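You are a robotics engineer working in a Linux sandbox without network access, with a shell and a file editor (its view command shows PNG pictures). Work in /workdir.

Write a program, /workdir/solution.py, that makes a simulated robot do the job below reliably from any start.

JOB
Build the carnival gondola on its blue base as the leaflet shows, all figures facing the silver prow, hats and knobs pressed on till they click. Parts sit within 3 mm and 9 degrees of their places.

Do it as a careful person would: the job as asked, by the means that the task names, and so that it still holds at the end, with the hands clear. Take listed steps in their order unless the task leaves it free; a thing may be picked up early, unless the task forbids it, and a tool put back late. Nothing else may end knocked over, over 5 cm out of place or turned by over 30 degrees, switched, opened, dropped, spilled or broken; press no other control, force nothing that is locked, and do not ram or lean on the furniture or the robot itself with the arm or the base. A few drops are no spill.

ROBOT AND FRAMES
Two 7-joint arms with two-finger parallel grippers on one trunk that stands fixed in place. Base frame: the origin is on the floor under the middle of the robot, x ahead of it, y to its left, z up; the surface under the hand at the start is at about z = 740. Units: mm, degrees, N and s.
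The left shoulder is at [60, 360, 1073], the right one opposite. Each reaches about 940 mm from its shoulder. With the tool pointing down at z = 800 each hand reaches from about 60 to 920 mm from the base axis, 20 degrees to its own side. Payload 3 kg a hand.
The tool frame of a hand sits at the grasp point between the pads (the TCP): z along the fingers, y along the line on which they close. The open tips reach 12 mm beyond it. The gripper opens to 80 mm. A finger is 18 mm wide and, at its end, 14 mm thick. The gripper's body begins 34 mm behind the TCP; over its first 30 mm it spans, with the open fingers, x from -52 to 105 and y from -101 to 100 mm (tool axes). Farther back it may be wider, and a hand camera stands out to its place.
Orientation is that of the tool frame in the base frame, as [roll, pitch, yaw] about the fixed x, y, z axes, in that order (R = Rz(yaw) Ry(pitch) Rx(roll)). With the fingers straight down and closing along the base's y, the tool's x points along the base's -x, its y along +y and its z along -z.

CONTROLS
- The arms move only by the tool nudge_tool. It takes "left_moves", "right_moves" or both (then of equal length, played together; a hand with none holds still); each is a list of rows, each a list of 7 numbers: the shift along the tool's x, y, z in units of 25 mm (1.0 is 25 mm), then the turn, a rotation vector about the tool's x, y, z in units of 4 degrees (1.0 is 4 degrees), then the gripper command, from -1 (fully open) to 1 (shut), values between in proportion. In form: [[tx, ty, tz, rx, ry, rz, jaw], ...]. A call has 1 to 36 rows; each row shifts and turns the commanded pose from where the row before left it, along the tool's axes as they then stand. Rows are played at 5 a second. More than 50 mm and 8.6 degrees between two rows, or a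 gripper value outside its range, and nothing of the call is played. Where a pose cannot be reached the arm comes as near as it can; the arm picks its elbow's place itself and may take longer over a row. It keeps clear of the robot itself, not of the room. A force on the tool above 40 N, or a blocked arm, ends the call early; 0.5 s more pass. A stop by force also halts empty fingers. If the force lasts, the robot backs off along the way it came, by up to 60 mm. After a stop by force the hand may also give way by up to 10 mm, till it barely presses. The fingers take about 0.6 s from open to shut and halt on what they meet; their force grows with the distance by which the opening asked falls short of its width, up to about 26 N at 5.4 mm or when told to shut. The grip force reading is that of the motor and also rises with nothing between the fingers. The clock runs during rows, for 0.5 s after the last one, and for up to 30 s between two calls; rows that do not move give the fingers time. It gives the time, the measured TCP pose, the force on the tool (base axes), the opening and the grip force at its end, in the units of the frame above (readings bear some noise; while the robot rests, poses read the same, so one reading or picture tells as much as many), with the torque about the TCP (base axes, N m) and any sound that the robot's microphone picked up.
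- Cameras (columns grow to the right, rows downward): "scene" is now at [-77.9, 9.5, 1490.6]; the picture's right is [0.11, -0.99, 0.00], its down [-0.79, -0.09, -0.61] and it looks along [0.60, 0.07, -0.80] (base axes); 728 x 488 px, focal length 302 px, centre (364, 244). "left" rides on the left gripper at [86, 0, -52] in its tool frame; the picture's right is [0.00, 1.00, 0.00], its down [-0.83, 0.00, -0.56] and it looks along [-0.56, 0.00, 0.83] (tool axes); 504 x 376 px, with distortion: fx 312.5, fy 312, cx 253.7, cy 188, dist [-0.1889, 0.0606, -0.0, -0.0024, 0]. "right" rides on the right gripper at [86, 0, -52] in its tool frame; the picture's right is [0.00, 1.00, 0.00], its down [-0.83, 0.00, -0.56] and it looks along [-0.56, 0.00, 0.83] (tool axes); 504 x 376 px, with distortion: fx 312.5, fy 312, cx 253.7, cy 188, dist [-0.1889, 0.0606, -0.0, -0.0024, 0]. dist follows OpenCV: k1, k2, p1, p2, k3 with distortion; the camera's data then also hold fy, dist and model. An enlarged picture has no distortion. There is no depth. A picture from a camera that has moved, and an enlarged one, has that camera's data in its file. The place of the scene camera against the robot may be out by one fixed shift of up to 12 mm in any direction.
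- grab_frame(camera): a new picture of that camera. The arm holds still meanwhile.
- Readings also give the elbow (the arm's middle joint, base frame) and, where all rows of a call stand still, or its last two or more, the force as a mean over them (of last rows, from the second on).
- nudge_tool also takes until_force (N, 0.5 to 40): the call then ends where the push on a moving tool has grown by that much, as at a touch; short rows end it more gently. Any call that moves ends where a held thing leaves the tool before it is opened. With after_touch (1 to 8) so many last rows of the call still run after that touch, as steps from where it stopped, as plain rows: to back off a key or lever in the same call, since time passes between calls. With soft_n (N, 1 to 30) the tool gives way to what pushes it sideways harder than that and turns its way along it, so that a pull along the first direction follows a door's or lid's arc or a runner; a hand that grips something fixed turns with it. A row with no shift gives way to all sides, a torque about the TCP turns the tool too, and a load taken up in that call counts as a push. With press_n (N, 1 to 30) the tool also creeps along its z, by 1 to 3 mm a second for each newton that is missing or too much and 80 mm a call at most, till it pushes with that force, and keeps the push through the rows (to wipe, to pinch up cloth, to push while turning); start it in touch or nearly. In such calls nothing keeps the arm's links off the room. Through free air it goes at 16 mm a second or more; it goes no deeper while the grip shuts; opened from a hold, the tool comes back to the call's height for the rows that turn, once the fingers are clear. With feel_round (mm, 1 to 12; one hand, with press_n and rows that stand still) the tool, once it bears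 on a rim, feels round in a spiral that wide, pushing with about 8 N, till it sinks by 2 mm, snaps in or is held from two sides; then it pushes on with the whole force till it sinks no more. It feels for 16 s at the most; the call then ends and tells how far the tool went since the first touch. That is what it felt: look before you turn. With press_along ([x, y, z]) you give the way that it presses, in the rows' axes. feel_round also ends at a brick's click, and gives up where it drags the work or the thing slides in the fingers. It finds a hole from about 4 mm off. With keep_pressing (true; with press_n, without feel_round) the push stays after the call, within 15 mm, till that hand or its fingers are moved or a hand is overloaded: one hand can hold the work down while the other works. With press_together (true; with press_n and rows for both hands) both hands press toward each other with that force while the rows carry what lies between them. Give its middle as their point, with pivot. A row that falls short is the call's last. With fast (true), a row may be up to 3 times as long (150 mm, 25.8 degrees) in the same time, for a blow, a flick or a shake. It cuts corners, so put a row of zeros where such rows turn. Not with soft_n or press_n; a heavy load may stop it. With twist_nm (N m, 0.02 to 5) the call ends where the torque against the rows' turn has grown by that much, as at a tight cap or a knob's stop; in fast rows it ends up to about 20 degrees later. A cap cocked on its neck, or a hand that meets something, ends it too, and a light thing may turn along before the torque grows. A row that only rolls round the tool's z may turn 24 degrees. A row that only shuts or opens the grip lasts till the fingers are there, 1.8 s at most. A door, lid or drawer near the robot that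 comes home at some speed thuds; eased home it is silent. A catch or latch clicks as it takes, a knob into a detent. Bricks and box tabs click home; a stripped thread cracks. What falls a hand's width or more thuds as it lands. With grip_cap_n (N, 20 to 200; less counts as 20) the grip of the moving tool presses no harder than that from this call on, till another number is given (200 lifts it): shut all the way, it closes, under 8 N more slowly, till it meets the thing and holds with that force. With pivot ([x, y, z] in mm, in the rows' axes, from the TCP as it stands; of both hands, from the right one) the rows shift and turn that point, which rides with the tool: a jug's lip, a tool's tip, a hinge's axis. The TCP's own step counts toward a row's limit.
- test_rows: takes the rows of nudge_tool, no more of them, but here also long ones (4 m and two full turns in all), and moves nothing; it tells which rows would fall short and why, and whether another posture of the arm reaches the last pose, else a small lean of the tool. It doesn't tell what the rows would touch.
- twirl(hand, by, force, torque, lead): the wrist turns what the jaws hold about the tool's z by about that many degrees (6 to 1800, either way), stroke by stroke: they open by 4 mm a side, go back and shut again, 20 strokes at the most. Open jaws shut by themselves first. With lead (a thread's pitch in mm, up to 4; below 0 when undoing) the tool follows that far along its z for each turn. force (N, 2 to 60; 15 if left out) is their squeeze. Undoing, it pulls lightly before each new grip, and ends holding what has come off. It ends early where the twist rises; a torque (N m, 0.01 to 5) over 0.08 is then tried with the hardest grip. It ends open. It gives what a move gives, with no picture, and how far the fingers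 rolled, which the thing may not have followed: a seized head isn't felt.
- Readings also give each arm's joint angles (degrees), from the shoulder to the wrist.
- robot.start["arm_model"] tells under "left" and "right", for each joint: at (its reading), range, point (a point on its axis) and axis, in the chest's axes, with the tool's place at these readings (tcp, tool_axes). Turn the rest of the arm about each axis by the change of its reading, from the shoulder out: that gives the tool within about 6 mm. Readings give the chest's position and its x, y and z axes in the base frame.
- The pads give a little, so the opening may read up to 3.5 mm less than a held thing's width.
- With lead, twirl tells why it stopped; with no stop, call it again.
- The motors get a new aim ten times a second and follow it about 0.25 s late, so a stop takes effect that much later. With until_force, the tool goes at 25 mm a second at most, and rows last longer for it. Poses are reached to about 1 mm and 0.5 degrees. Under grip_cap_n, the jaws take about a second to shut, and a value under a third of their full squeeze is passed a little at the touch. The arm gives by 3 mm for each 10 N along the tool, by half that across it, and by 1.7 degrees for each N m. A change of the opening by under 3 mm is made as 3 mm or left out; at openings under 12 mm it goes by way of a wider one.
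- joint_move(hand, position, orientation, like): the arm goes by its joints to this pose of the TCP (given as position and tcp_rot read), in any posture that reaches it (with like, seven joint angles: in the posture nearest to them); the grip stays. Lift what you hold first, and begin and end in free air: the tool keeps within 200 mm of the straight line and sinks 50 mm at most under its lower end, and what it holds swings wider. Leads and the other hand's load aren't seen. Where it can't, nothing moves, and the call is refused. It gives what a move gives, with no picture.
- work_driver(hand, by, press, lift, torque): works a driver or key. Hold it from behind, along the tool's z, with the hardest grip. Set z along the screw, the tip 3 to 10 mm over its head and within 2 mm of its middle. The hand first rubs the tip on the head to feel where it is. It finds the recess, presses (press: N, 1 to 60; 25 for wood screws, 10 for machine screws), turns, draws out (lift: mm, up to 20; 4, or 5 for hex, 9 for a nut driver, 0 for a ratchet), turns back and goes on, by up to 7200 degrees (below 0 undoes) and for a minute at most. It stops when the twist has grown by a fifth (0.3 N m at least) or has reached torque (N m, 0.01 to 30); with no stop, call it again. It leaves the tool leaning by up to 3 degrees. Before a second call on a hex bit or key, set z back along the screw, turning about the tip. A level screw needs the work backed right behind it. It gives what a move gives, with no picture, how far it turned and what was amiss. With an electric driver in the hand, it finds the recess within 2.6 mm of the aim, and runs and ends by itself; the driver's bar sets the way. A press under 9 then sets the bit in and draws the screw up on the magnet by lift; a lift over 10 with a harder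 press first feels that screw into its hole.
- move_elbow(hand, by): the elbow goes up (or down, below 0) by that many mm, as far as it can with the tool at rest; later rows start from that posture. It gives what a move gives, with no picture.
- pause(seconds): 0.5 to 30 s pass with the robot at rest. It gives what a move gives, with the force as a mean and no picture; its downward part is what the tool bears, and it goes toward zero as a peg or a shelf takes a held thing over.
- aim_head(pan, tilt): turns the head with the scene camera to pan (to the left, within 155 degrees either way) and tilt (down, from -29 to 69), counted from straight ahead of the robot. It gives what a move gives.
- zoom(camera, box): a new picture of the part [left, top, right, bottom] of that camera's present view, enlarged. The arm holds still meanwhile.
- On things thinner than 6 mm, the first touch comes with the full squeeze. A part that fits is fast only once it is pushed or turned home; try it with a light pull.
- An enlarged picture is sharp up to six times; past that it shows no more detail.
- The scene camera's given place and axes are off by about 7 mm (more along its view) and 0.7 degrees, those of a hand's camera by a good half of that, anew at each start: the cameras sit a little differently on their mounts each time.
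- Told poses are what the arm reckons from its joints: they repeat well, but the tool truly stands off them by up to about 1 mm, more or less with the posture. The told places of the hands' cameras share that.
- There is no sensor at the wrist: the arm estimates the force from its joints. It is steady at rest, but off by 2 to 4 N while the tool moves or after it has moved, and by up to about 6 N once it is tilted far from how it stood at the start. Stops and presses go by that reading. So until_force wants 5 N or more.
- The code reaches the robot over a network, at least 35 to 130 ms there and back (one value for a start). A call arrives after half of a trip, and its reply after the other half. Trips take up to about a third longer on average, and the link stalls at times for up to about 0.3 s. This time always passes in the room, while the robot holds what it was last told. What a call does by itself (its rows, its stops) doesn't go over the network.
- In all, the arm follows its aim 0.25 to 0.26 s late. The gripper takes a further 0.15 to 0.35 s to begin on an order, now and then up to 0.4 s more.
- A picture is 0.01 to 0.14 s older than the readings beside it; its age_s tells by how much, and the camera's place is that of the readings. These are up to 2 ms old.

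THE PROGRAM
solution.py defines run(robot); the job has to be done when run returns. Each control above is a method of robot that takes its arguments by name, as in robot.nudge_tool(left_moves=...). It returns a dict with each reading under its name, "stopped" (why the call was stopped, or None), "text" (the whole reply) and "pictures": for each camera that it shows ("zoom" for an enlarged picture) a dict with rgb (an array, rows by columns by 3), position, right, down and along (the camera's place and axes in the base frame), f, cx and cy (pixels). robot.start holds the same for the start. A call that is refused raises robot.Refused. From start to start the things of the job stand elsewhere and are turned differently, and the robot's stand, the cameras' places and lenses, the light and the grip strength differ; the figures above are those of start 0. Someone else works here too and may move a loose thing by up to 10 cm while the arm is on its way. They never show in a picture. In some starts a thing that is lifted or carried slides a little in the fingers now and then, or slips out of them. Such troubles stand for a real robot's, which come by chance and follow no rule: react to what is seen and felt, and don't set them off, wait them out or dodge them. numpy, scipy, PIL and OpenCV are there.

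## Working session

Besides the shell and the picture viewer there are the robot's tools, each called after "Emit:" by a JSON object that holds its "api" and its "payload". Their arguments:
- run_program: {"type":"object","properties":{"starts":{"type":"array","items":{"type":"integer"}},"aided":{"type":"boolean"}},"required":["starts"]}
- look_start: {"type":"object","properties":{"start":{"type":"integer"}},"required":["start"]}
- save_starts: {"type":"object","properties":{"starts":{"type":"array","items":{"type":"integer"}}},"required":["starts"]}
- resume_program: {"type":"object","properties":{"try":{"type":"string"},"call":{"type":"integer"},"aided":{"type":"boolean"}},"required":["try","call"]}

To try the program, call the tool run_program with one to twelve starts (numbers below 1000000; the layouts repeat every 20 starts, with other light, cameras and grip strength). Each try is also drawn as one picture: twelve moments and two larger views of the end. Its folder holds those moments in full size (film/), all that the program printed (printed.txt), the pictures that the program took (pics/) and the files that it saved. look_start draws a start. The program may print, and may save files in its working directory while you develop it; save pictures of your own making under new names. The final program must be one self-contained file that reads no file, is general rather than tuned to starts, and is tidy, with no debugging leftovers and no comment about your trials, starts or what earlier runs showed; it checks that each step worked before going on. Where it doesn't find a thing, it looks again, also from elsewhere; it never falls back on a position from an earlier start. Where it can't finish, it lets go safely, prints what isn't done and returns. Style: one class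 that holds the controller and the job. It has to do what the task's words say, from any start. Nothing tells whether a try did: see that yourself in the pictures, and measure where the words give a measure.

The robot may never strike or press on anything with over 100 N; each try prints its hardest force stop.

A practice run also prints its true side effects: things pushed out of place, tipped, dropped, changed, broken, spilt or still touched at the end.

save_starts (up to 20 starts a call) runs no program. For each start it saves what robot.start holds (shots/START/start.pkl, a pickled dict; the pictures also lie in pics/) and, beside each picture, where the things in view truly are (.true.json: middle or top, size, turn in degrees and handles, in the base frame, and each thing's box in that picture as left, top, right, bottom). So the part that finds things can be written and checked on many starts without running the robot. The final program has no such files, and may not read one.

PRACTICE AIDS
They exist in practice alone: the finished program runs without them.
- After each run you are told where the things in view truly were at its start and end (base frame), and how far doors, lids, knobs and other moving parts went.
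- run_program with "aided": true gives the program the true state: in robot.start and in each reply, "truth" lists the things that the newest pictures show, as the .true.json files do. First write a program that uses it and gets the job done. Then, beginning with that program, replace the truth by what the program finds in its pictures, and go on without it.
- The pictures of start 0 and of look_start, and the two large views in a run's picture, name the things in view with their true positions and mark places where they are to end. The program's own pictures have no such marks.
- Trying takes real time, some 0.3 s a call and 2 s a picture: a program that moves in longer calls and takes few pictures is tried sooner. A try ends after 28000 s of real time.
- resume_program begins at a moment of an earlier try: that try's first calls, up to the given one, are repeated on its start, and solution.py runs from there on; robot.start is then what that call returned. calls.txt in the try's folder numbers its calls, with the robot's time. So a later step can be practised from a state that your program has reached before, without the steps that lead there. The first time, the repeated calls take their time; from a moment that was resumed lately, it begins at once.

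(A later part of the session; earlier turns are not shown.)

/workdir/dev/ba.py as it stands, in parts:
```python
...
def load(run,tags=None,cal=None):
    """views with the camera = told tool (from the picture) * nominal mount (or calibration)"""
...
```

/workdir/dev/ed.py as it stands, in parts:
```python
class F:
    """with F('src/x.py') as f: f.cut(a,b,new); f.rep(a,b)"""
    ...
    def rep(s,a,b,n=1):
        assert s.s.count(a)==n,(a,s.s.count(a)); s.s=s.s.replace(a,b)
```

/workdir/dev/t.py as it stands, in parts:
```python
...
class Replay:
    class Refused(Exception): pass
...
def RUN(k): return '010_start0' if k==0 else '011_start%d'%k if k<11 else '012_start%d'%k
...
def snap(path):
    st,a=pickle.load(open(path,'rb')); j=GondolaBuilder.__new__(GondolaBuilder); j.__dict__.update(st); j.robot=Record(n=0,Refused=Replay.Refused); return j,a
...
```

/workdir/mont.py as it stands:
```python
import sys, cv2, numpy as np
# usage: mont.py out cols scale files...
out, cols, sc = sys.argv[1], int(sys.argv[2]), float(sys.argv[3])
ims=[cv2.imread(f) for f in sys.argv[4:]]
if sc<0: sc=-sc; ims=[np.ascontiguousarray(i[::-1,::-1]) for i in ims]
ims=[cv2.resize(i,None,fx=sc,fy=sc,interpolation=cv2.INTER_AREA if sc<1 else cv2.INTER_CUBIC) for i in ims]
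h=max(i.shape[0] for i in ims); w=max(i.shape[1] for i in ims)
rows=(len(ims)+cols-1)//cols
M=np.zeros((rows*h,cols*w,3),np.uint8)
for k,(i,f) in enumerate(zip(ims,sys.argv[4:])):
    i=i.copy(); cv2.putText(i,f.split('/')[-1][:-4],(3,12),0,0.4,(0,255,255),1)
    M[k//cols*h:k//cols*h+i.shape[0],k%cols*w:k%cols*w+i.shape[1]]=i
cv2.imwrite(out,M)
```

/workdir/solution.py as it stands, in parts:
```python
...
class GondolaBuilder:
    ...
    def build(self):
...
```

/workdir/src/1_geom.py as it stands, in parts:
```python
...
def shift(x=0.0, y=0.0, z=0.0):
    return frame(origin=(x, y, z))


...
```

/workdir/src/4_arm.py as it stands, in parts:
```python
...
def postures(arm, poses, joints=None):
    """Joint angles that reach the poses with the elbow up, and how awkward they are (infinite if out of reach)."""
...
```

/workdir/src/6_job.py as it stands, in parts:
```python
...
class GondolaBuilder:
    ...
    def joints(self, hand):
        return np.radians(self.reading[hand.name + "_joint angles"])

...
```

```bash
cd /workdir && cat src/1_geom.py dev/t.py dev/rp.py dev/sum.sh dev/lg.sh dev/ed.py
```

```text
"""Builds the carnival gondola with two arms.

Every part has a mesh. Parts are found, and measured in the fingers and over their seats, by fitting
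these meshes to the edges in the pictures. Poses are 4 x 4 matrices, lengths are in mm. A part's frame
has its origin at the middle of its foot, z up and x toward the prow.
"""
import copy
import functools
import itertools
from types import SimpleNamespace as Record

import cv2
import numpy as np
from scipy.spatial import ConvexHull
from scipy.spatial.transform import Rotation

# ---------------------------------------------------------------------------------------- geometry

UP = np.array([0.0, 0.0, 1.0])


def unit(v):
    v = np.asarray(v, float)
    return v / np.maximum(np.linalg.norm(v, axis=-1, keepdims=True), 1e-12)


def frame(rotation=np.eye(3), origin=(0, 0, 0)):
    pose = np.eye(4)
    pose[:3, :3], pose[:3, 3] = rotation, origin
    return pose


def shift(x=0.0, y=0.0, z=0.0):
    return frame(origin=(x, y, z))


def spin(vector):
    """The rotation matrix of a rotation vector in radians."""
    return cv2.Rodrigues(np.asarray(vector, float))[0]


def turn(x=0.0, y=0.0, z=0.0):
    return frame(spin(np.radians([x, y, z])))


def inv(pose):
    return frame(pose[:3, :3].T, -pose[:3, :3].T @ pose[:3, 3])


def apply(pose, points):
    return np.asarray(points, float) @ pose[:3, :3].T + pose[:3, 3]


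def turn_between(a, b):
    """The rotation vector, in a's axes and in radians, that leads from a to b."""
    return Rotation.from_matrix(a[:3, :3].T @ b[:3, :3]).as_rotvec()


def angle(u, v):
    return np.degrees(np.arccos(np.clip(unit(u) @ unit(v), -1, 1)))


def gap(a, b):
    """The distance and the angle between two poses."""
    cosine = (np.trace(a[:3, :3].T @ b[:3, :3]) - 1) / 2
    return np.linalg.norm(a[:3, 3] - b[:3, 3]), np.degrees(np.arccos(np.clip(cosine, -1, 1)))


def line(a, b, mm, degrees):
    """Poses on the straight way from a (left out) to b, no farther apart than given."""
    distance, rotation = gap(a, b)
    count = max(1, int(np.ceil(max(distance / mm, rotation / degrees) - 1e-6)))
    vector = turn_between(a, b)
    return [frame(a[:3, :3] @ spin(vector * s), a[:3, 3] + (b[:3, 3] - a[:3, 3]) * s)
            for s in np.arange(1, count + 1) / count]


def twisted(pose, twist, centre):
    """The pose, turned about a centre by twist[3:] and shifted by twist[:3]."""
    rotation = spin(twist[3:])
    return frame(rotation, centre - rotation @ centre + twist[:3]) @ pose


# ------------------------------------------------------------------------------------------ meshes
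# A shell is a list of (triangle, paint); triangles run counter-clockwise as seen from outside.


def cross2(a, b):
    return a[..., 0] * b[..., 1] - a[..., 1] * b[..., 0]


def cap(outline, paint):
    """Fills a flat outline by clipping its ears."""
    points = np.asarray(outline, float)
    normal = np.cross(points, np.roll(points, -1, 0)).sum(0)
    if np.linalg.norm(normal) < 1e-9:
        return []
    along = unit(points[1] - points[0])
    flat = points @ np.array([along, np.cross(unit(normal), along)]).T
    left, shell = list(range(len(points))), []
    while len(left) > 2:
        for i in range(len(left)):
            ear = [left[i - 2], left[i - 1], left[i]]
            a, b, c = flat[ear]
            rest = flat[[k for k in left if k not in ear]]
            sides = [cross2(q - p, rest - p) > -1e-9 for p, q in ((a, b), (b, c), (c, a))]
            if cross2(b - a, c - b) > 1e-9 and not np.all(sides, 0).any():
                break
        shell.append((points[ear], paint))
        left.remove(ear[1])
    return shell


def loft(rings, paint, closed=True):
    """Skins rings of equal length, from the lowest up. paint is a name or a function of the place."""
    rings = np.asarray(rings, float)
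    paint_at = paint if callable(paint) else lambda point: paint
    shell = []
    for low, high in zip(rings, rings[1:]):
        for i in range(len(low)):
            quad = np.array([low[i - 1], low[i], high[i], high[i - 1]])
            shell += [(quad[corners], paint_at(quad.mean(0))) for corners in ([0, 1, 2], [0, 2, 3])]
    if closed:
        shell += cap(rings[0][::-1], paint_at(rings[0].mean(0))) + cap(rings[-1], paint_at(rings[-1].mean(0)))
    return shell


def circle(radius, z, x=0.0, y=0.0, sides=24):
    turns = np.arange(sides) * 2 * np.pi / sides
    return np.c_[x + radius * np.cos(turns), y + radius * np.sin(turns), np.full(sides, z)]


def oblong(length, width, z, x=0.0, y=0.0):
    return np.array([[x + i * length / 2, y + j * width / 2, z] for i, j in ((1, 1), (-1, 1), (-1, -1), (1, -1))])


def lathe(profile, paint, x=0.0, y=0.0):
    return loft([circle(radius, z, x, y) for radius, z in profile], paint)


def post(profile, paint, x=0.0, y=0.0):
    return loft([oblong(length, width, z, x, y) for length, width, z in profile], paint)


def block(length, width, low, high, paint, x=0.0, y=0.0):
    return post([(length, width, low), (length, width, high)], paint, x, y)


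def placed(pose, shell):
    return [(apply(pose, triangle), paint) for triangle, paint in shell]


def plate(outline, thickness, paint):
    """An upright plate whose outline is given counter-clockwise as (x, z)."""
    rings = [[(x, y, z) for x, z in outline] for y in (thickness / 2, -thickness / 2)]
    return loft(rings, paint)


def opening(outline):
    """The mouth of a hole, as a dark patch on the face it is cut in."""
    return cap(np.asarray(outline) + 0.01 * UP, "hole")


def socket(outline):
    """The mouth of a hole in the foot of a part."""
    return cap(outline[::-1] - 0.01 * UP, "hole")


def mesh(shell, spacing=2.0):
    """Indexes a shell: its edges with the faces beside them, and points strewn over its surface."""
    triangles = np.array([triangle for triangle, _ in shell])
    normals = np.cross(triangles[:, 1] - triangles[:, 0], triangles[:, 2] - triangles[:, 0])
    areas = np.linalg.norm(normals, axis=1) / 2
    real = areas > 1e-7
    triangles, normals, areas = triangles[real], unit(normals[real]), areas[real]
    paints = np.array([paint for _, paint in shell])[real]
    corners, faces = np.unique(triangles.reshape(-1, 3).round(5) + 0.0, axis=0, return_inverse=True)
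    faces = faces.reshape(-1, 3)
    beside = {}
    for face, (a, b, c) in enumerate(faces):
        for edge in ((a, b), (b, c), (c, a)):
            beside.setdefault((min(edge), max(edge)), []).append(face)
    sides = np.array([(pair[0], pair[-1]) for pair in beside.values()])
    one, other = sides.T
    sharp = (one == other) | (paints[one] != paints[other]) | ((normals[one] * normals[other]).sum(1) < 0.62)
    random = np.random.default_rng(0)
    count = int(areas.sum() / spacing ** 2)
    strewn = np.searchsorted(np.cumsum(areas), (random.permutation(count) + 0.5) / count * areas.sum())
    skin = np.einsum("nk,nkd->nd", random.dirichlet([1, 1, 1], count), triangles[strewn])
    middle = (corners.min(0) + corners.max(0)) / 2
    return Record(corners=corners, faces=faces, normals=normals, paints=paints, edges=np.array(list(beside)),
                  sides=sides, sharp=sharp, skin=skin, skin_faces=strewn, middle=middle,
                  radius=np.linalg.norm(corners - middle, axis=1).max())


import sys,pickle,glob,time,json
import numpy as np, cv2
np.set_printoptions(precision=2,suppress=True,linewidth=200)
for _f in sorted(glob.glob('/workdir/src/*.py')): exec(compile(open(_f).read(),_f,'exec'))
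def told(p):
    return frame(Rotation.from_matrix(np.array([p['right'],p['down'],p['along']]).T).as_matrix(),p['position'])
def toolpose(st,h): return frame(Rotation.from_euler('xyz',st[h+'_tcp_rot'],degrees=True).as_matrix(),st[h+'_position'])
def pv(T): return np.r_[T[:3,3],np.degrees(Rotation.from_matrix(T[:3,:3]).as_rotvec())]
def draw(v,bodies,others=(),sc=1,flip=True,label='',gain=1.0,n=500):
    im=cv2.resize(np.clip(v.rgb[:,:,::-1]*float(gain),0,255).astype(np.uint8),None,fx=sc,fy=sc,interpolation=cv2.INTER_CUBIC)
    for b in bodies:
        P,px,nr=outline(v,b,n)
        for p in ((px+.5)*sc-.5).round().astype(int): im[p[1],p[0]]=(0,255,0)
    if flip: im=np.ascontiguousarray(im[::-1,::-1])
    cv2.putText(im,label,(3,12),0,0.45,(0,255,255),1)
    return im
def sheet(ims,cols,out='/tmp/m.png'):
    h=max(i.shape[0] for i in ims); w=max(i.shape[1] for i in ims)
    M=np.zeros((-(-len(ims)//cols)*h,min(cols,len(ims))*w,3),np.uint8)
    for k,i in enumerate(ims): M[k//cols*h:k//cols*h+i.shape[0],k%cols*w:k%cols*w+i.shape[1]]=i
    cv2.imwrite(out,M)
def rect(v,T,xr,yr,s,grid=10,gain=1.3):
    """picture laid on the xy plane of T, y up"""
    X,Y=np.meshgrid(np.arange(xr[0],xr[1],1/s),np.arange(yr[1],yr[0],-1/s))
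    px=project(v,apply(T,np.dstack([X,Y,0*X]))).astype(np.float32)
    im=np.clip(cv2.remap(v.rgb.astype(np.float32),px,None,cv2.INTER_CUBIC)[:,:,::-1]*gain,0,255).astype(np.uint8).copy()
    if grid:
        for x in range(int(np.ceil(xr[0]/grid))*grid,int(xr[1]),grid):
            cv2.putText(im,str(x),(int((x-xr[0])*s)-6,10),0,.33,(0,255,255),1)
            for y in range(int(np.ceil(yr[0]/grid))*grid,int(yr[1]),grid): cv2.drawMarker(im,(round((x-xr[0])*s),round((yr[1]-y)*s)),(0,255,0),0,3)
        for y in range(int(np.ceil(yr[0]/grid))*grid,int(yr[1]),grid): cv2.putText(im,str(y),(0,int((yr[1]-y)*s)+3),0,.33,(0,255,255),1)
    return im

def calls(run):
    f=open('/workdir/runs/%s/rec.pkl'%run,'rb')
    while True:
        try: name,kw,o=pickle.load(f)
        except Exception: return
        if isinstance(o,dict): o['pictures']={k:dict(p,rgb=cv2.imdecode(p['rgb'],1)) for k,p in o['pictures'].items()}
        yield name,kw,o
class End(BaseException): pass
class Replay:
    class Refused(Exception): pass
    def __init__(s,run): s.it=calls(run); s.start=next(s.it)[2]; s.n=0
    def __getattr__(s,name):
        def call(**kw):
            s.n+=1
            try: n,k,o=next(s.it)
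            except StopIteration: raise End('log over at %d %s'%(s.n,name))
            if n!=name: raise End('diverged at %d: %s, log has %s'%(s.n,name,n))
            if isinstance(o,str): raise s.Refused(o)
            s.last=o; return o
        return call
def RUN(k): return '010_start0' if k==0 else '011_start%d'%k if k<11 else '012_start%d'%k
def data(k): return pickle.load(open('/workdir/runs/%s/data.pkl'%RUN(k),'rb'))
TN={'gondola hull':'hull','red seat':'seat','pink lady figure':'lady','purple gentleman figure':'gentleman','striped gondolier figure':'gondolier','silver prow comb':'comb','gold stern curl':'curl','wooden oar':'oar','little lantern':'lantern','red striped pole':'red pole','blue striped pole':'blue pole','straw hat':'straw hat','black hat':'black hat','gold knob':'first knob'}
def mkview(d,scene=()): return make_view(d['rgb'],d['camera'],d['f'],d['centre'],scene,tools=d['tools'])
def ready(k,V=None):
    """builder after get_ready, replayed from the collection run"""
    r=Replay(RUN(k)); j=GondolaBuilder(r); j.travel=lambda *a,**kw:None; it=r.it
    def skip():
        for c in it:
            if c[0]=='joint_move' or (c[0]=='nudge_tool' and np.abs(np.array(list(c[1].values())[0])[:,:6]).max()>1e-6): j.note(c[2]); continue
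            yield c
    r.it=skip(); pic=j.picture
    if V is not None: j.picture=lambda *a:(V.append(pic(*a)),V[-1])[1]
    j.get_ready(); return j
def SHOW(*a): pass
def snap(path):
    st,a=pickle.load(open(path,'rb')); j=GondolaBuilder.__new__(GondolaBuilder); j.__dict__.update(st); j.robot=Record(n=0,Refused=Replay.Refused); return j,a
def thumb(v,bodies=(),w=460,h=345,**kw): return draw(v,bodies,sc=min(w/v.size[0],h/v.size[1]),**kw)
"""python dev/rp.py RUN : replays a run with its own solution.py; pickles the arguments of spot/recognise/plan/size_up to /tmp/snap/RUN/"""
import os,sys,pickle,copy,shutil
os.environ['OMP_NUM_THREADS']=os.environ['OPENBLAS_NUM_THREADS']='1'
exec(open('/workdir/dev/t.py').read())
run=sys.argv[1]; out='/tmp/snap/'+run; shutil.rmtree(out,ignore_errors=True); os.makedirs(out); os.chdir(out)
G={'__name__':'sol'}; exec(compile(open('/workdir/runs/%s/solution.py'%run).read(),'sol','exec'),G); G['SHOW']=lambda *a:None
r=Replay(run); j=G['GondolaBuilder'](r)
def state(): return {k:v for k,v in j.__dict__.items() if k!='robot' and not callable(v)}
def hook(name,f):
    def g(*a):
        nm=[getattr(x,'name') for x in a if isinstance(getattr(x,'name',0),str)]
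        pickle.dump((state(),a),open('%04d_%s_%s.pkl'%(r.n,name,(nm+[''])[0].replace(' ','')),'wb')); return f(*a)
    return g
for n in sys.argv[2:] or ['spot','recognise']:
    if n in G: G[n]=hook(n,G[n])
    else: setattr(j,n,hook(n,getattr(j,n)))
so=sys.stdout; sys.stdout=open('log.txt','w')
try: j.build()
except End as e: print(e,file=so)
#!/bin/sh
# dev/sum.sh RUNNO : one-line-per-event summary of the logs
cd /workdir/runs
for d in $1_start*; do echo "== $d"; python - $d/log.txt <<'P'
import sys,re
L=open(sys.argv[1]).read().split('\n'); o=[]; ins=0; cur=''
for l in L:
    s=l.strip()
    if s.startswith('PLAN'):
        ins=0; cur=s.split(' direct')[0].split(' regrip')[0][5:]
        if 'direct' not in s: o.append('['+s[5:]+']')
    elif s.startswith('in '): ins+=1
    elif s.startswith('DONE'):
        w=s.split()
        if ins>1 or float(w[-4])>2.3 or float(w[-3])>3: o.append('%s x%d'%(s,ins))
    elif s.startswith('size_up'):
        m=[float(x) for x in re.search(r'moved \[(.*?)\]',s).group(1).split()]
        if float(s.split()[1])<.62 or max(map(abs,m[:3]))>2.5 or max(map(abs,m[3:5]))>3.2: o.append('su %s %s %s'%(cur,s.split()[1],[round(x,1) for x in m]))
    elif s.startswith(('TROUBLE','NOT DONE','END','REFUSED','no observer','Traceback')) or 'Error' in s: o.append(s[:170])
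    elif s.startswith('#') and 'snap' not in s and 'as much as was asked' not in s: o.append(s[:170])
print(' | '.join(o))
P
done
#!/bin/sh
# dev/lg.sh RUN 'part' [n] : the log of one part
awk -v p="PLAN $2" 'index($0,"PLAN")==1{on=index($0,p)==1} on' /workdir/runs/$1/log.txt | grep -v "as much as was asked" | sed 's/np.float64(\([0-9]*\.[0-9]\)[0-9]*)/\1/g; s/  */ /g; s/\(\.[0-9]\)[0-9]\([] ]\)/\1\2/g' | cut -c1-150 | uniq | head -${3:-40}
class F:
    """with F('src/x.py') as f: f.cut(a,b,new); f.rep(a,b)"""
    def __init__(s,p): s.p='/workdir/'+p; s.s=open(s.p).read()
    def __enter__(s): return s
    def __exit__(s,e,*a):
        if e is None: open(s.p,'w').write(s.s)
    def cut(s,a,b,new):
        assert s.s.count(a)==1,(a,s.s.count(a)); i=s.s.index(a); k=s.s.index(b,i+1) if b else len(s.s); s.s=s.s[:i]+new+s.s[k:]
    def rep(s,a,b,n=1):
        assert s.s.count(a)==n,(a,s.s.count(a)); s.s=s.s.replace(a,b)
```

```bash
cd /workdir && ls /tmp/snap/ 2>/dev/null; du -sh /tmp/snap/* 2>/dev/null; df -h /tmp /workdir | tail -2; ls runs/015_start23; dev/lg.sh 015_start20 oar 30; echo; dev/lg.sh 015_start39 'first knob' 20; tail -15 runs/015_start39/log.txt | cut -c1-200
```

```text
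/dev/vda        252G  5.3G   76G   7% /
/dev/vda        252G  5.3G   76G   7% /
calls.txt
film
film.png
log.txt
pics
printed.txt
rec.pkl
show
solution.py
PLAN oar direct right 3.7 24 8 tilts [5, 7] call 495
 pregrasp 0.7 [-0.5 -0.7 0.4 ] (0.9, 0.1)
 grip 3.8 [-0.0 -0.0 0.1 -0.1 0.1 -0.0]
 size_up 0.8 [0.6 0.8 0.8 0.8 0.8 0.8 0.8 0.9 ] moved [-0.4 1.0 -0.5 1.0 -0.0 0.2] rel [-0.6 1.5 30.9 1.0 0.1 0.1]
 size_up 0.7 [0.6 0.7 0.8 0.8 0.8 0.8 0.8 0.9 ] moved [-0.1 0.1 0.0 0.1 -0.0 0.1 ] rel [ 0.1 -0.6 18.0 0.3 -0.0 0.2]
 in -1.0 [-0.0 0.4 1.1 -0.0 -0.0 -0.0] [0.4, -1.9, 6.3]
 size_up 0.6 [0.4 0.4 0.8 0.8 0.8 0.9 0.8 0.8] moved [17.8 -0.3 -7.7 -0.3 -9.7 -0.4] rel [17.4 -0.4 -7.7 -0.5 -9.7 -0.4]
 NOT DONE oar 10.5 9.8 t 802.5
 inspect oar 2 0.3 [488.5 185.3 764.6 60.1 -58.4 47.3 ]
 inspect oar 3 0.8 [486.5 169.7 754.9 1.3 2. -90.4 ]
PLAN oar direct right 4.6 12 12 tilts [28, 30] call 544
 pregrasp 1.0 [ 0.2 -0.5 0.2] (0.6, 0.0)
 grip 3.2 [ 0.4 0.4 0.1 0.0 -0.1 -0.1 ]
 no observer no place to look from
 size_up 0.8 [0.7 0.7 0.8 0.8] moved [ 1.1 -0.4 1.3 0.5 -0.4 0.6] rel [ 1.0 0.3 33.3 0.5 -0.5 0.5]
 size_up 0.8 [0.7 0.7 0.8 0.6] moved [ 0.1 0.0 -0.0 -0.0 -0.0 -0.0] rel [-0.1 -0.5 17.8 -0.0 -0.0 -0.0]
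 in 14.5 [ 6.5 -0.1 -12.6 -0.0 -0.3 -0.1] [-0.3, 2.2, 0.4]
 size_up 0.8 [0.7 0.7 0.8 0.8] moved [ 0.2 -0.1 -0.2 0.0 -0. 0.0] rel [ 0.1 -0.7 28.7 -0.0 -0.1 0.1]
 size_up 0.8 [0.7 0.7 0.8 0.6] moved [-0.2 0.0 0.2 -0.0 0.1 -0.0] rel [ 0.0 -0.6 18.2 -0.0 -0.1 -0.0]
 in 14.5 [ 6.9 0.3 -12.6 -0.0 -0.1 0.0] [-1.8, 2.0, -0.3]
 size_up 0.8 [0.7 0.7 0.8 0.8] moved [-0.3 0. 0.2 0.0 0.2 0.0] rel [ 0.3 -0.6 27.9 0.1 -0.1 0.0]
 size_up 0.8 [0.7 0.7 0.8 0.7 ] moved [-0.1 0.0 0.0 -0.0 0.0 -0.0] rel [ 0.7 -0.6 18.2 0.2 -0.6 -0.0]
 in 1.8 [ 1.7 0.4 -1.7 0.1 0.6 0.1] [-2.2, 1.2, 0.5]
 size_up 1.0 [0.8 0.9 0.8 0.8] moved [ 2.4 -0.5 4.6 0.1 1.4 -0.0] rel [ 2.4 -0.1 5.9 0.1 1.4 0.0]
 NOT DONE oar 6.3 1.4 t 898.3
 inspect oar 2 0.3 [ 476.5 168.3 762.5 -9.7 16.1 -101.6 ]
 inspect oar 3 0.9 [486.3 170.1 755.0 1.2 2.1 -90.6]
PLAN oar direct right 4.0 12 12 tilts [20, 22] call 601
 pregrasp 1.0 [ 0.0 -0.5 0.2] (0.5, 0.2)
 grip 3.2 [-0.8 0.0 -0.4 -0.2 -0.0 0.1]

PLAN first knob direct right 3.6 34 34 tilts [30, 60] call 551
 pregrasp 1.2 [ 1.0 -1.4 0.3 ] (1.7, 0.1)
 grip 13.2 [ 0.1 -0.0 0.0 -0.1 -0.1 -0.1]
 no observer no place to look from
 size_up 0.9 [0.7 0.7 ] moved [-0.1 -0.3 -2.0 -0.0 0.0 0.1 ] rel [-0.3 -1. 23.2 0.0 -0.0 0. ]
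 size_up 0.8 [0.8 0.5] moved [ 0.1 0. 0.1 0.0 -0.0 1.3] rel [ 0.4 0.2 11.7 0.0 -0.1 -0. ]
 in 2.3 [ 1.7 -1.3 -1.7 0.0 -0.1 0.1] [-0.7, -0.3, 3.3]
 press 12 1.9 [ 1.1 -1.1 -1.9 0.2 -0.0 0.2] [-0.9, 0.0, 11.7]
 # 575 nudge_tool ['heard: snap']
 press 20 0.5 [ 0.0 -2.0 -1.0 0.2 0.1 0.2] [-1.3, -0.2, 18.1]
 size_up 1.0 [0.8 0.6] moved [-0.1 -1.0 1.1 0.3 -0.3 0.1] rel [-0.4 -1.3 1.0 0.5 -0.4 0. ]
 DONE first knob 1.8 0.7 t 816.6
    try: j.build()
         ~~~~~~~^^
  File "solution.py", line 1720, in build
    self.let_go()
    ~~~~~~~~~~~^^
  File "solution.py", line 1706, in let_go
    self.set_down(hand, shift(*self.free_places(part)[0] - [*middle_of(part)[:2], lowest]) @ part.pose, self.width(hand) + 20)
    ~~~~~~~~~~~~~^^^^^^^^^^^^^^^^^^^^^^^^^^^^^^^^^^^^^^^^^^^^^^^^^^^^^^^^^^^^^^^^^^^^^^^^^^^^^^^^^^^^^^^^^^^^^^^^^^^^^^^^^^^^^
  File "solution.py", line 1669, in set_down
    self.travel(hand, shift(z=20) @ tool)
    ~~~~~~~~~~~^^^^^^^^^^^^^^^^^^^^^^^^^^
  File "solution.py", line 1193, in travel
    raise RuntimeError("no clear way")
RuntimeError: no clear way
END not done: ['second knob'] t 843.1 cpu 91
```

```bash
cd /workdir && grep -n "left the tool" runs/015_start*/log.txt | cut -c1-200; head -c 600 runs/015_start23/calls.txt
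```

```text
runs/015_start20/log.txt:121:   # 451 joint_move ['heard: thud', 'stopped (left hand): the held thing left the tool; the commanded pose is now the measured one']
runs/015_start23/log.txt:123:   # 475 nudge_tool ['stopped in row 5 (left hand): the held thing left the tool; the commanded pose is now the measured one']
runs/015_start25/log.txt:169:   # 649 nudge_tool ['heard: thud', 'stopped in row 8 (right hand): the held thing left the tool; the commanded pose is now the measured one']
runs/015_start27/log.txt:50:   # 174 joint_move ['stopped (left hand): the held thing left the tool; the commanded pose is now the measured one']
runs/015_start27/log.txt:165:   # 630 nudge_tool ['stopped in row 6 (right hand): the held thing left the tool; the commanded pose is now the measured one']
1 0.3 s zoom
2 2.3 s joint_move
3 3.8 s joint_move
4 5.7 s joint_move
5 7.3 s nudge_tool
6 8.4 s pause
7 8.5 s zoom
8 9.9 s nudge_tool
9 11.1 s pause
10 11.1 s zoom
11 12.7 s nudge_tool
12 13.8 s pause
13 13.9 s zoom
14 13.9 s zoom
15 15.3 s nudge_tool
16 16.5 s pause
17 16.5 s zoom
18 16.6 s zoom
19 16.8 s zoom
20 18.6 s joint_move
21 20.2 s joint_move
22 22.2 s joint_move
23 23.9 s joint_move
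24 25.7 s nudge_tool
25 26.8 s pause
26 26.9 s zoom
27 28.3 s nudge_tool
28 29.4 s pause
29 29.5 s zoom
30 30.9 s nudge_tool
31 32.0 s pause
32 32.1 s zoom
33 32.1 s zoom
34 33.5 s nudge_tool
35 34.6 s 
```

```bash
cd /workdir && cat > dev/rp.py <<'E'
"""python dev/rp.py RUN names.. : replays a run with its own solution.py; pickles state+arguments of those methods/functions to /tmp/snap/RUN/.
name! = only when it raises; name+ = also keep the pictures taken inside (third entry); part views are dropped unless name*"""
import os,sys,pickle,copy,shutil
os.environ['OMP_NUM_THREADS']=os.environ['OPENBLAS_NUM_THREADS']='1'
exec(open('/workdir/dev/t.py').read())
run=sys.argv[1]; out='/tmp/snap/'+run; os.makedirs(out,exist_ok=True); os.chdir(out)
G={'__name__':'sol'}; exec(compile(open('/workdir/runs/%s/solution.py'%run).read(),'sol','exec'),G); G['SHOW']=lambda *a:None
r=Replay(run); j=G['GondolaBuilder'](r)
def dump(a,full):
    keep=[(p,p.views) for p in j.parts if hasattr(p,'views')]
    for p,_ in keep:
        if not (full and any(p is x or p is getattr(x,'part',0) for x in a)): p.views=[]
    s=pickle.dumps(({k:v for k,v in j.__dict__.items() if k!='robot' and not callable(v)},a))
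    for p,v in keep: p.views=v
    return s
def hook(name,flags,f):
    def g(*a):
        nm=[getattr(getattr(x,'part',x),'name') for x in a if isinstance(getattr(getattr(x,'part',x),'name',0),str)]
        path='%04d_%s_%s.pkl'%(r.n,name,'_'.join(nm[:2]).replace(' ','')); s=dump(a,'*' in flags); k=len(r.seen)
        if '!' not in flags: open(path,'wb').write(s)
        try: return f(*a)
        except Exception: open(path,'wb').write(s); raise
        finally:
            if '+' in flags: pickle.dump(r.seen[k:],open(path+'.calls','wb'))
    return g
for n in sys.argv[2:]:
    m=n.rstrip('!+*')
    if m in G: G[m]=hook(m,n,G[m])
    else: setattr(j,m,hook(m,n,getattr(j,m)))
so=sys.stdout; sys.stdout=open('log.txt','w')
try: j.build()
except End as e: print(e,file=so)
except Exception as e: print('exc',e,file=so)
E
python - <<'E'
exec(open('/workdir/dev/ed.py').read())
with F('dev/t.py') as f:
    f.rep("s.start=next(s.it)[2]; s.n=0","s.start=next(s.it)[2]; s.n=0; s.seen=[]")
    f.rep("            if isinstance(o,str): raise s.Refused(o)","            s.seen.append((n,k,o))\n            if isinstance(o,str): raise s.Refused(o)")
    f.rep("j.robot=Record(n=0,Refused=Replay.Refused); return j,a","j.robot=r=Replay.__new__(Replay); r.n=0; r.seen=[]\n    r.it=iter(pickle.load(open(path+'.calls','rb')) if os.path.exists(path+'.calls') else []); return j,a")
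    f.rep("import sys,pickle","import os,sys,pickle")
E
(for r in 20 39 27; do python dev/rp.py 015_start$r 'travel!' watch 'size_up+' ; done) > /tmp/rp1.txt 2>&1 &
(for r in 32 29 23; do python dev/rp.py 015_start$r 'travel!' watch 'size_up+' 'choose!' recognise; done) > /tmp/rp2.txt 2>&1 &
sleep 420; ls /tmp/snap/*/ | grep -c pkl; ls /tmp/snap/*/*travel*; cat /tmp/rp?.txt
```

```text
489
/tmp/snap/015_start20/0447_travel_left.pkl
/tmp/snap/015_start20/0647_travel_right.pkl
/tmp/snap/015_start27/0172_travel_left.pkl
/tmp/snap/015_start27/0629_travel_right.pkl
/tmp/snap/015_start32/0513_travel_right.pkl
/tmp/snap/015_start39/0592_travel_left.pkl
/tmp/snap/015_start39/0594_travel_left.pkl
exc no clear way
exc no clear way
exc no clear way
```

View /workdir/runs/015_start23/film.png

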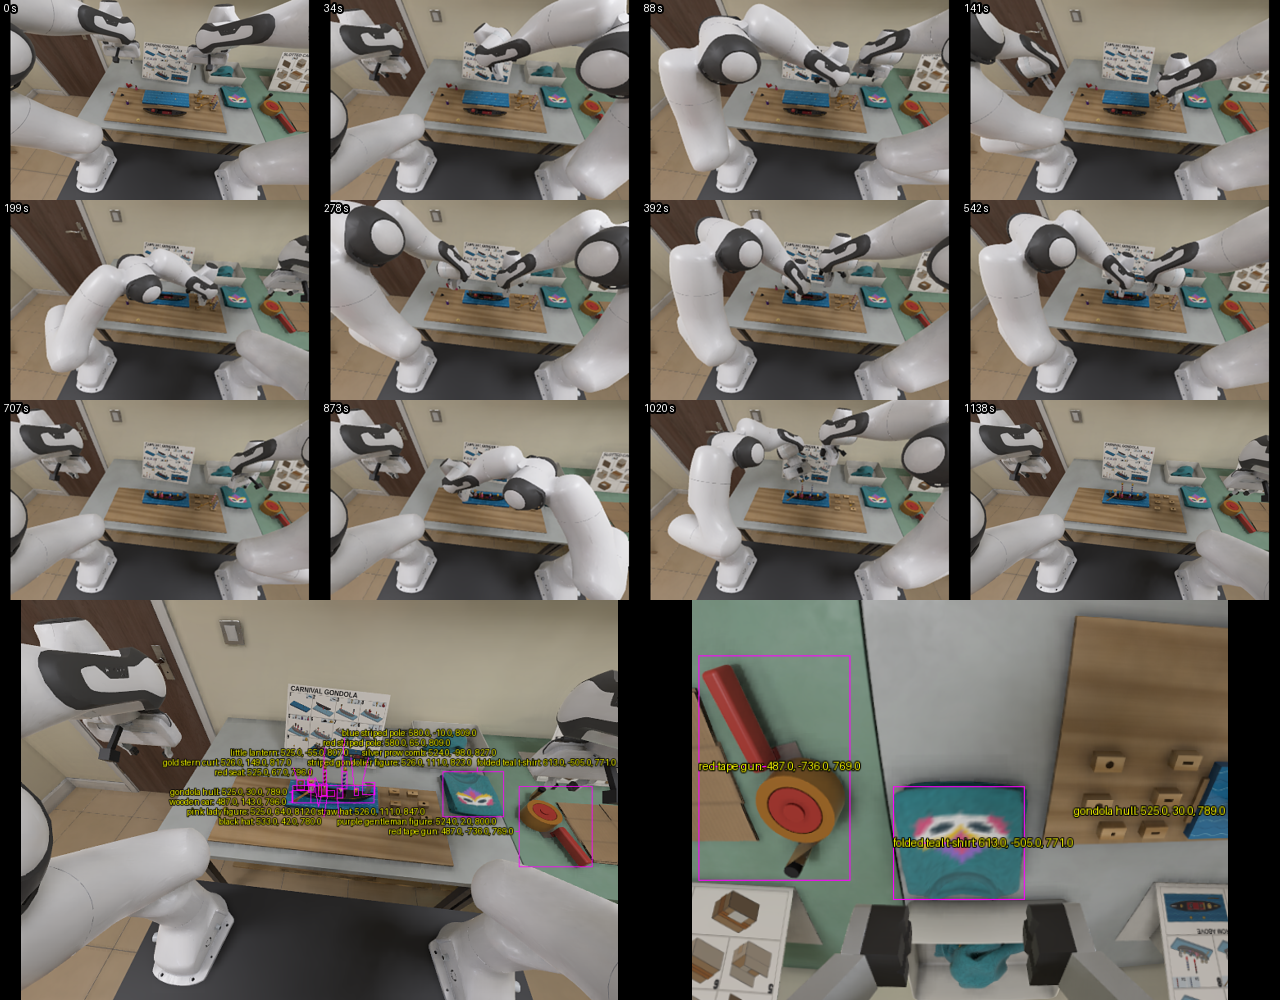

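```bash
cd /workdir && export OMP_NUM_THREADS=1 OPENBLAS_NUM_THREADS=1 && cat > /tmp/a.py <<'E'
exec(open('/workdir/dev/t.py').read())
for p in ['20/0647_travel_right','32/0513_travel_right','39/0592_travel_left','39/0594_travel_left']:
    j,(hand,goal)=snap('/tmp/snap/015_start%s.pkl'%p); arm=hand.arm
    print(p,'q',np.degrees(j.joints(hand)).round(),'from',hand.aim[:3,3].round(),hand.aim[:3,2],hand.aim[:3,0],'to',goal[:3,3].round(),goal[:3,2],goal[:3,0])
    q,a=postures(arm,[goal]); print('  goal q',np.degrees(q).round(),a)
    for dz in (20,60,120): 
        q2,a2=postures(arm,[shift(z=dz)@goal],q); print('   ',dz,np.degrees(q2).round(),a2)
print(np.degrees(arm.limits).round().T, arm.points.round(), arm.axes)
E
python /tmp/a.py; dev/lg.sh 015_start32 oar 12; dev/lg.sh 015_start39 'second knob' 8
```

```text
20/0647_travel_right q [ 52.  42.   0.  86. -15.  72. -30.] from [487. 125. 859.] [-0.   -0.4  -0.92] [ 0.   -0.92  0.4 ] to [404. 330. 847.] [-0.   -0.4  -0.92] [ 0.   -0.92  0.4 ]
  goal q [[ 67.  88.  -6.   7.  -3. 116. -26.]] [inf]
    20 [[ 66.  89.  -9.   7.  -0. 120. -26.]] [inf]
    60 [[ 68.  75. -10.   8.  -0. 119. -26.]] [inf]
    120 [[ 63.  98. -10.   7.   0. 164. -27.]] [inf]
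32/0513_travel_right q [ 53.  43.  -0.  88. -21.  76. -29.] from [487.  84. 844.] [ 0.02 -0.54 -0.84] [ 0.   -0.84  0.54] to [403. 290. 832.] [ 0.02 -0.54 -0.84] [ 0.   -0.84  0.54]
  goal q [[ 67.  91. -10.   7.  -5. 123. -28.]] [inf]
    20 [[ 67.  90. -14.   7.  -1. 125. -28.]] [inf]
    60 [[ 69.  79. -15.   7.  -1. 125. -28.]] [inf]
    120 [[ 62.  98. -16.   7.   0. 165. -30.]] [inf]
39/0592_travel_left q [ 76.  70.  -9.  50. -25.  62. 101.] from [ 381. -368.  805.] [ 0.48  0.13 -0.87] [-0.84 -0.22 -0.5 ] to [573. -64. 891.] [ 0.77  0.39 -0.51] [0.45 0.24 0.86]
  goal q [[ 56.  35.  -6. 105. -74.  57. -47.]] [0.05]
    20 [[ 56.  32.  -6. 106. -74.  58. -49.]] [0.05]
    60 [[ 56.  28.  -6. 107. -72.  59. -52.]] [0.05]
    120 [[ 56.  22.  -6. 107. -70.  62. -58.]] [0.04]
39/0594_travel_left q [ 64.  61.  17.  52. -47.  74. 104.] from [ 381. -368.  905.] [ 0.48  0.13 -0.87] [-0.84 -0.22 -0.5 ] to [345.  81. 786.] [ 0.48  0.13 -0.87] [-0.84 -0.23 -0.5 ]
  goal q [[ 49.  16.  -2. 150. -91.  25. 142.]] [inf]
    20 [[ 55.  12.  -9. 152. -86.  24. 142.]] [inf]
    60 [[ 54.   4.  -7. 155. -77.  26. 134.]] [inf]
    120 [[ 43.  -8.   5. 159. -61.  30. 118.]] [inf]
[[-164.  -99. -164.    6. -164.  -33. -209.]
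 [ 164.   99.  164.  174.  164.  179.  119.]] [[  60.  360. 1073.]
 [  60.  360. 1073.]
 [  49.  363. 1389.]
 [ 127.  336. 1392.]
 [ 463.  220. 1224.]
 [ 463.  220. 1224.]
 [ 546.  191. 1117.]] [[ 0.    0.   -1.  ]
 [ 0.24  0.97  0.  ]
 [ 0.03 -0.01 -1.  ]
 [ 0.33  0.94  0.  ]
 [-0.75  0.26  0.61]
 [ 0.33  0.95  0.  ]
 [ 0.   -0.    1.  ]]
PLAN oar direct right 3.0 24 12 tilts [27, 30] call 460
 pregrasp 1.0 [ 0.7 -0.2 0.0] (0.8, 0.1)
 grip 3.2 [ 0.1 -0.3 -0.3 0.1 0.1 -0.0]
 no observer no place to look from
 size_up 0.9 [0.8 0.7 0.8 0.8] moved [ 1.6 -0.0 1.1 -0.9 -0.6 -0.8] rel [ 1.6 -0.1 33.0 -1. -0.5 -0.8]
 size_up 0.9 [0.8 0.7 0.8 0.7] moved [ 0.0 -0.0 0.3 -0.0 -0.0 -0.0] rel [-0.5 0.3 18.6 -0.2 -0.1 -0.1 ]
 in 13.5 [ 6.2 -0.8 -12.0 0.2 0.0 0.1] [-1.8, -1.6, 0.8]
 size_up 0.9 [0.8 0.8 0.8 0.8] moved [-2.3 0.2 1.4 0.0 2.1 0.0] rel [-2.4 -0.2 29.1 -0.2 2.0 0.0]
 size_up 0.8 [0.8 0.7 0.8 0.7] moved [ 0.2 -0.1 -0.4 -0.0 -0.1 -0.0] rel [ 0.3 -0.6 17.5 -0.2 -0.2 -0.1 ]
 in 13.9 [ 7.3 -0.7 -11.7 -0.1 -0.1 -0.0] [-0.6, -1.9, 1.1]
 size_up 0.9 [0.8 0.8 0.8 0.7] moved [ 0.0 -0. 0.4 0.0 0.2 0.1] rel [ 0.4 -0.6 28.0 -0.0 0.0 0.1]
 size_up 0.8 [0.8 0.7 0.9 0.7] moved [ 0.0 -0.0 0.2 -0. -0.0 -0.0] rel [-0.1 -0.6 18.4 -0.0 0.0 0.0]
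PLAN second knob direct left 4.0 34 34 tilts [30, 60] call 579
 pregrasp 1.0 [-0.3 -1.3 0.1] (1.3, 0.2)
 grip 13.2 [-0.0 0.0 -0.8 -0.1 -0.0 -0.1]
 REFUSED 594 joint_move it found no way there; nothing moved
TROUBLE it found no way there; nothing moved
TROUBLE no clear way
Traceback (most recent call last):
 File "solution.py", line 1811, in run
```

```bash
cd /workdir && export OMP_NUM_THREADS=1 OPENBLAS_NUM_THREADS=1 && cat > /tmp/a.py <<'E'
exec(open('/workdir/dev/t.py').read())
import itertools
def light(run):
    f=open('/workdir/runs/%s/rec.pkl'%run,'rb')
    while True:
        try: yield pickle.load(f)
        except Exception: return
for i,(n,k,o) in enumerate(light('015_start39')):
    if 586<=i<=594 and n!='zoom':
        print(i,n,{a:np.round(b,0).tolist() if not isinstance(b,str) else b for a,b in k.items() if 'moves' not in a}, o if isinstance(o,str) else (o['left_position'],o['left_joint angles']))
for i,(n,k,o) in enumerate(light('015_start32')):
    if 460<=i<=490 and n=='nudge_tool' and o['stopped']:
        print(i,len(k['right_moves']),o['right_position'],[l for l in o['text'].split('\n') if l.startswith('stop')])
# how the force stops look in general
import re
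for r in (21,25):
  L=[]
  for i,(n,k,o) in enumerate(light('015_start%d'%r)):
    if n=='nudge_tool' and o['stopped']: last=o['text']
  print([l for l in last.split('\n') if l.startswith('stop')])
E
python /tmp/a.py; ls runs/015_start32/show | grep oar; python mont.py /tmp/m.png 1 0.8 $(ls runs/015_start32/show/*oar* | sed -n 3p) $(ls runs/015_start21/show/*oar* | sed -n 3p)
```

```text
586 joint_move {'hand': 'left', 'position': [382.0, -366.0, 823.0], 'orientation': [-180.0, 30.0, -165.0], 'like': [77.0, 67.0, -9.0, 52.0, -24.0, 62.0, 100.0]} ([381.5, -366.8, 822.9], [76.3, 67.2, -8.4, 51.5, -24.8, 63.0, 99.9])
587 nudge_tool {} ([381.8, -366.8, 795.6], [76.1, 70.7, -8.5, 49.2, -24.7, 62.0, 100.5])
588 pause {'seconds': 1.0} ([381.7, -366.6, 795.4], [76.1, 70.6, -8.5, 49.2, -24.7, 61.9, 100.5])
590 nudge_tool {'until_force': 10} ([380.8, -367.9, 766.0], [76.0, 75.6, -8.8, 44.5, -24.7, 61.8, 101.1])
591 nudge_tool {} ([380.8, -367.8, 766.0], [76.1, 75.6, -8.8, 44.6, -24.7, 61.8, 101.1])
592 nudge_tool {} ([381.5, -367.6, 805.6], [76.4, 69.7, -8.8, 49.7, -24.8, 62.4, 100.5])
593 nudge_tool {} ([381.4, -367.6, 904.7], [64.0, 60.9, 17.1, 52.0, -47.3, 73.7, 103.7])
594 joint_move {'hand': 'left', 'position': [445.0, -267.0, 905.0], 'orientation': [142.0, 19.0, 136.0], 'like': [73.0, 46.0, -8.0, 79.0, -42.0, 63.0, 53.0]} it found no way there; nothing moved
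485 22 [487.9, 84.7, 829.9] ["stopped in row 12 (right hand): the force on the tool changed by as much as was asked; the commanded pose now lies on the row's line, as far along as the tool got"]
["stopped in row 16 (right hand): the force on the tool changed by as much as was asked; the commanded pose now lies on the row's line, as far along as the tool got"]
['stopped in row 8 (right hand): the held thing left the tool; the commanded pose is now the measured one']
042_oar.png
043_oar.png
044_oar.png
045_oar.png
046_oar.png
047_oar.png
048_oar.png
049_oar.png
050_oar.png
```

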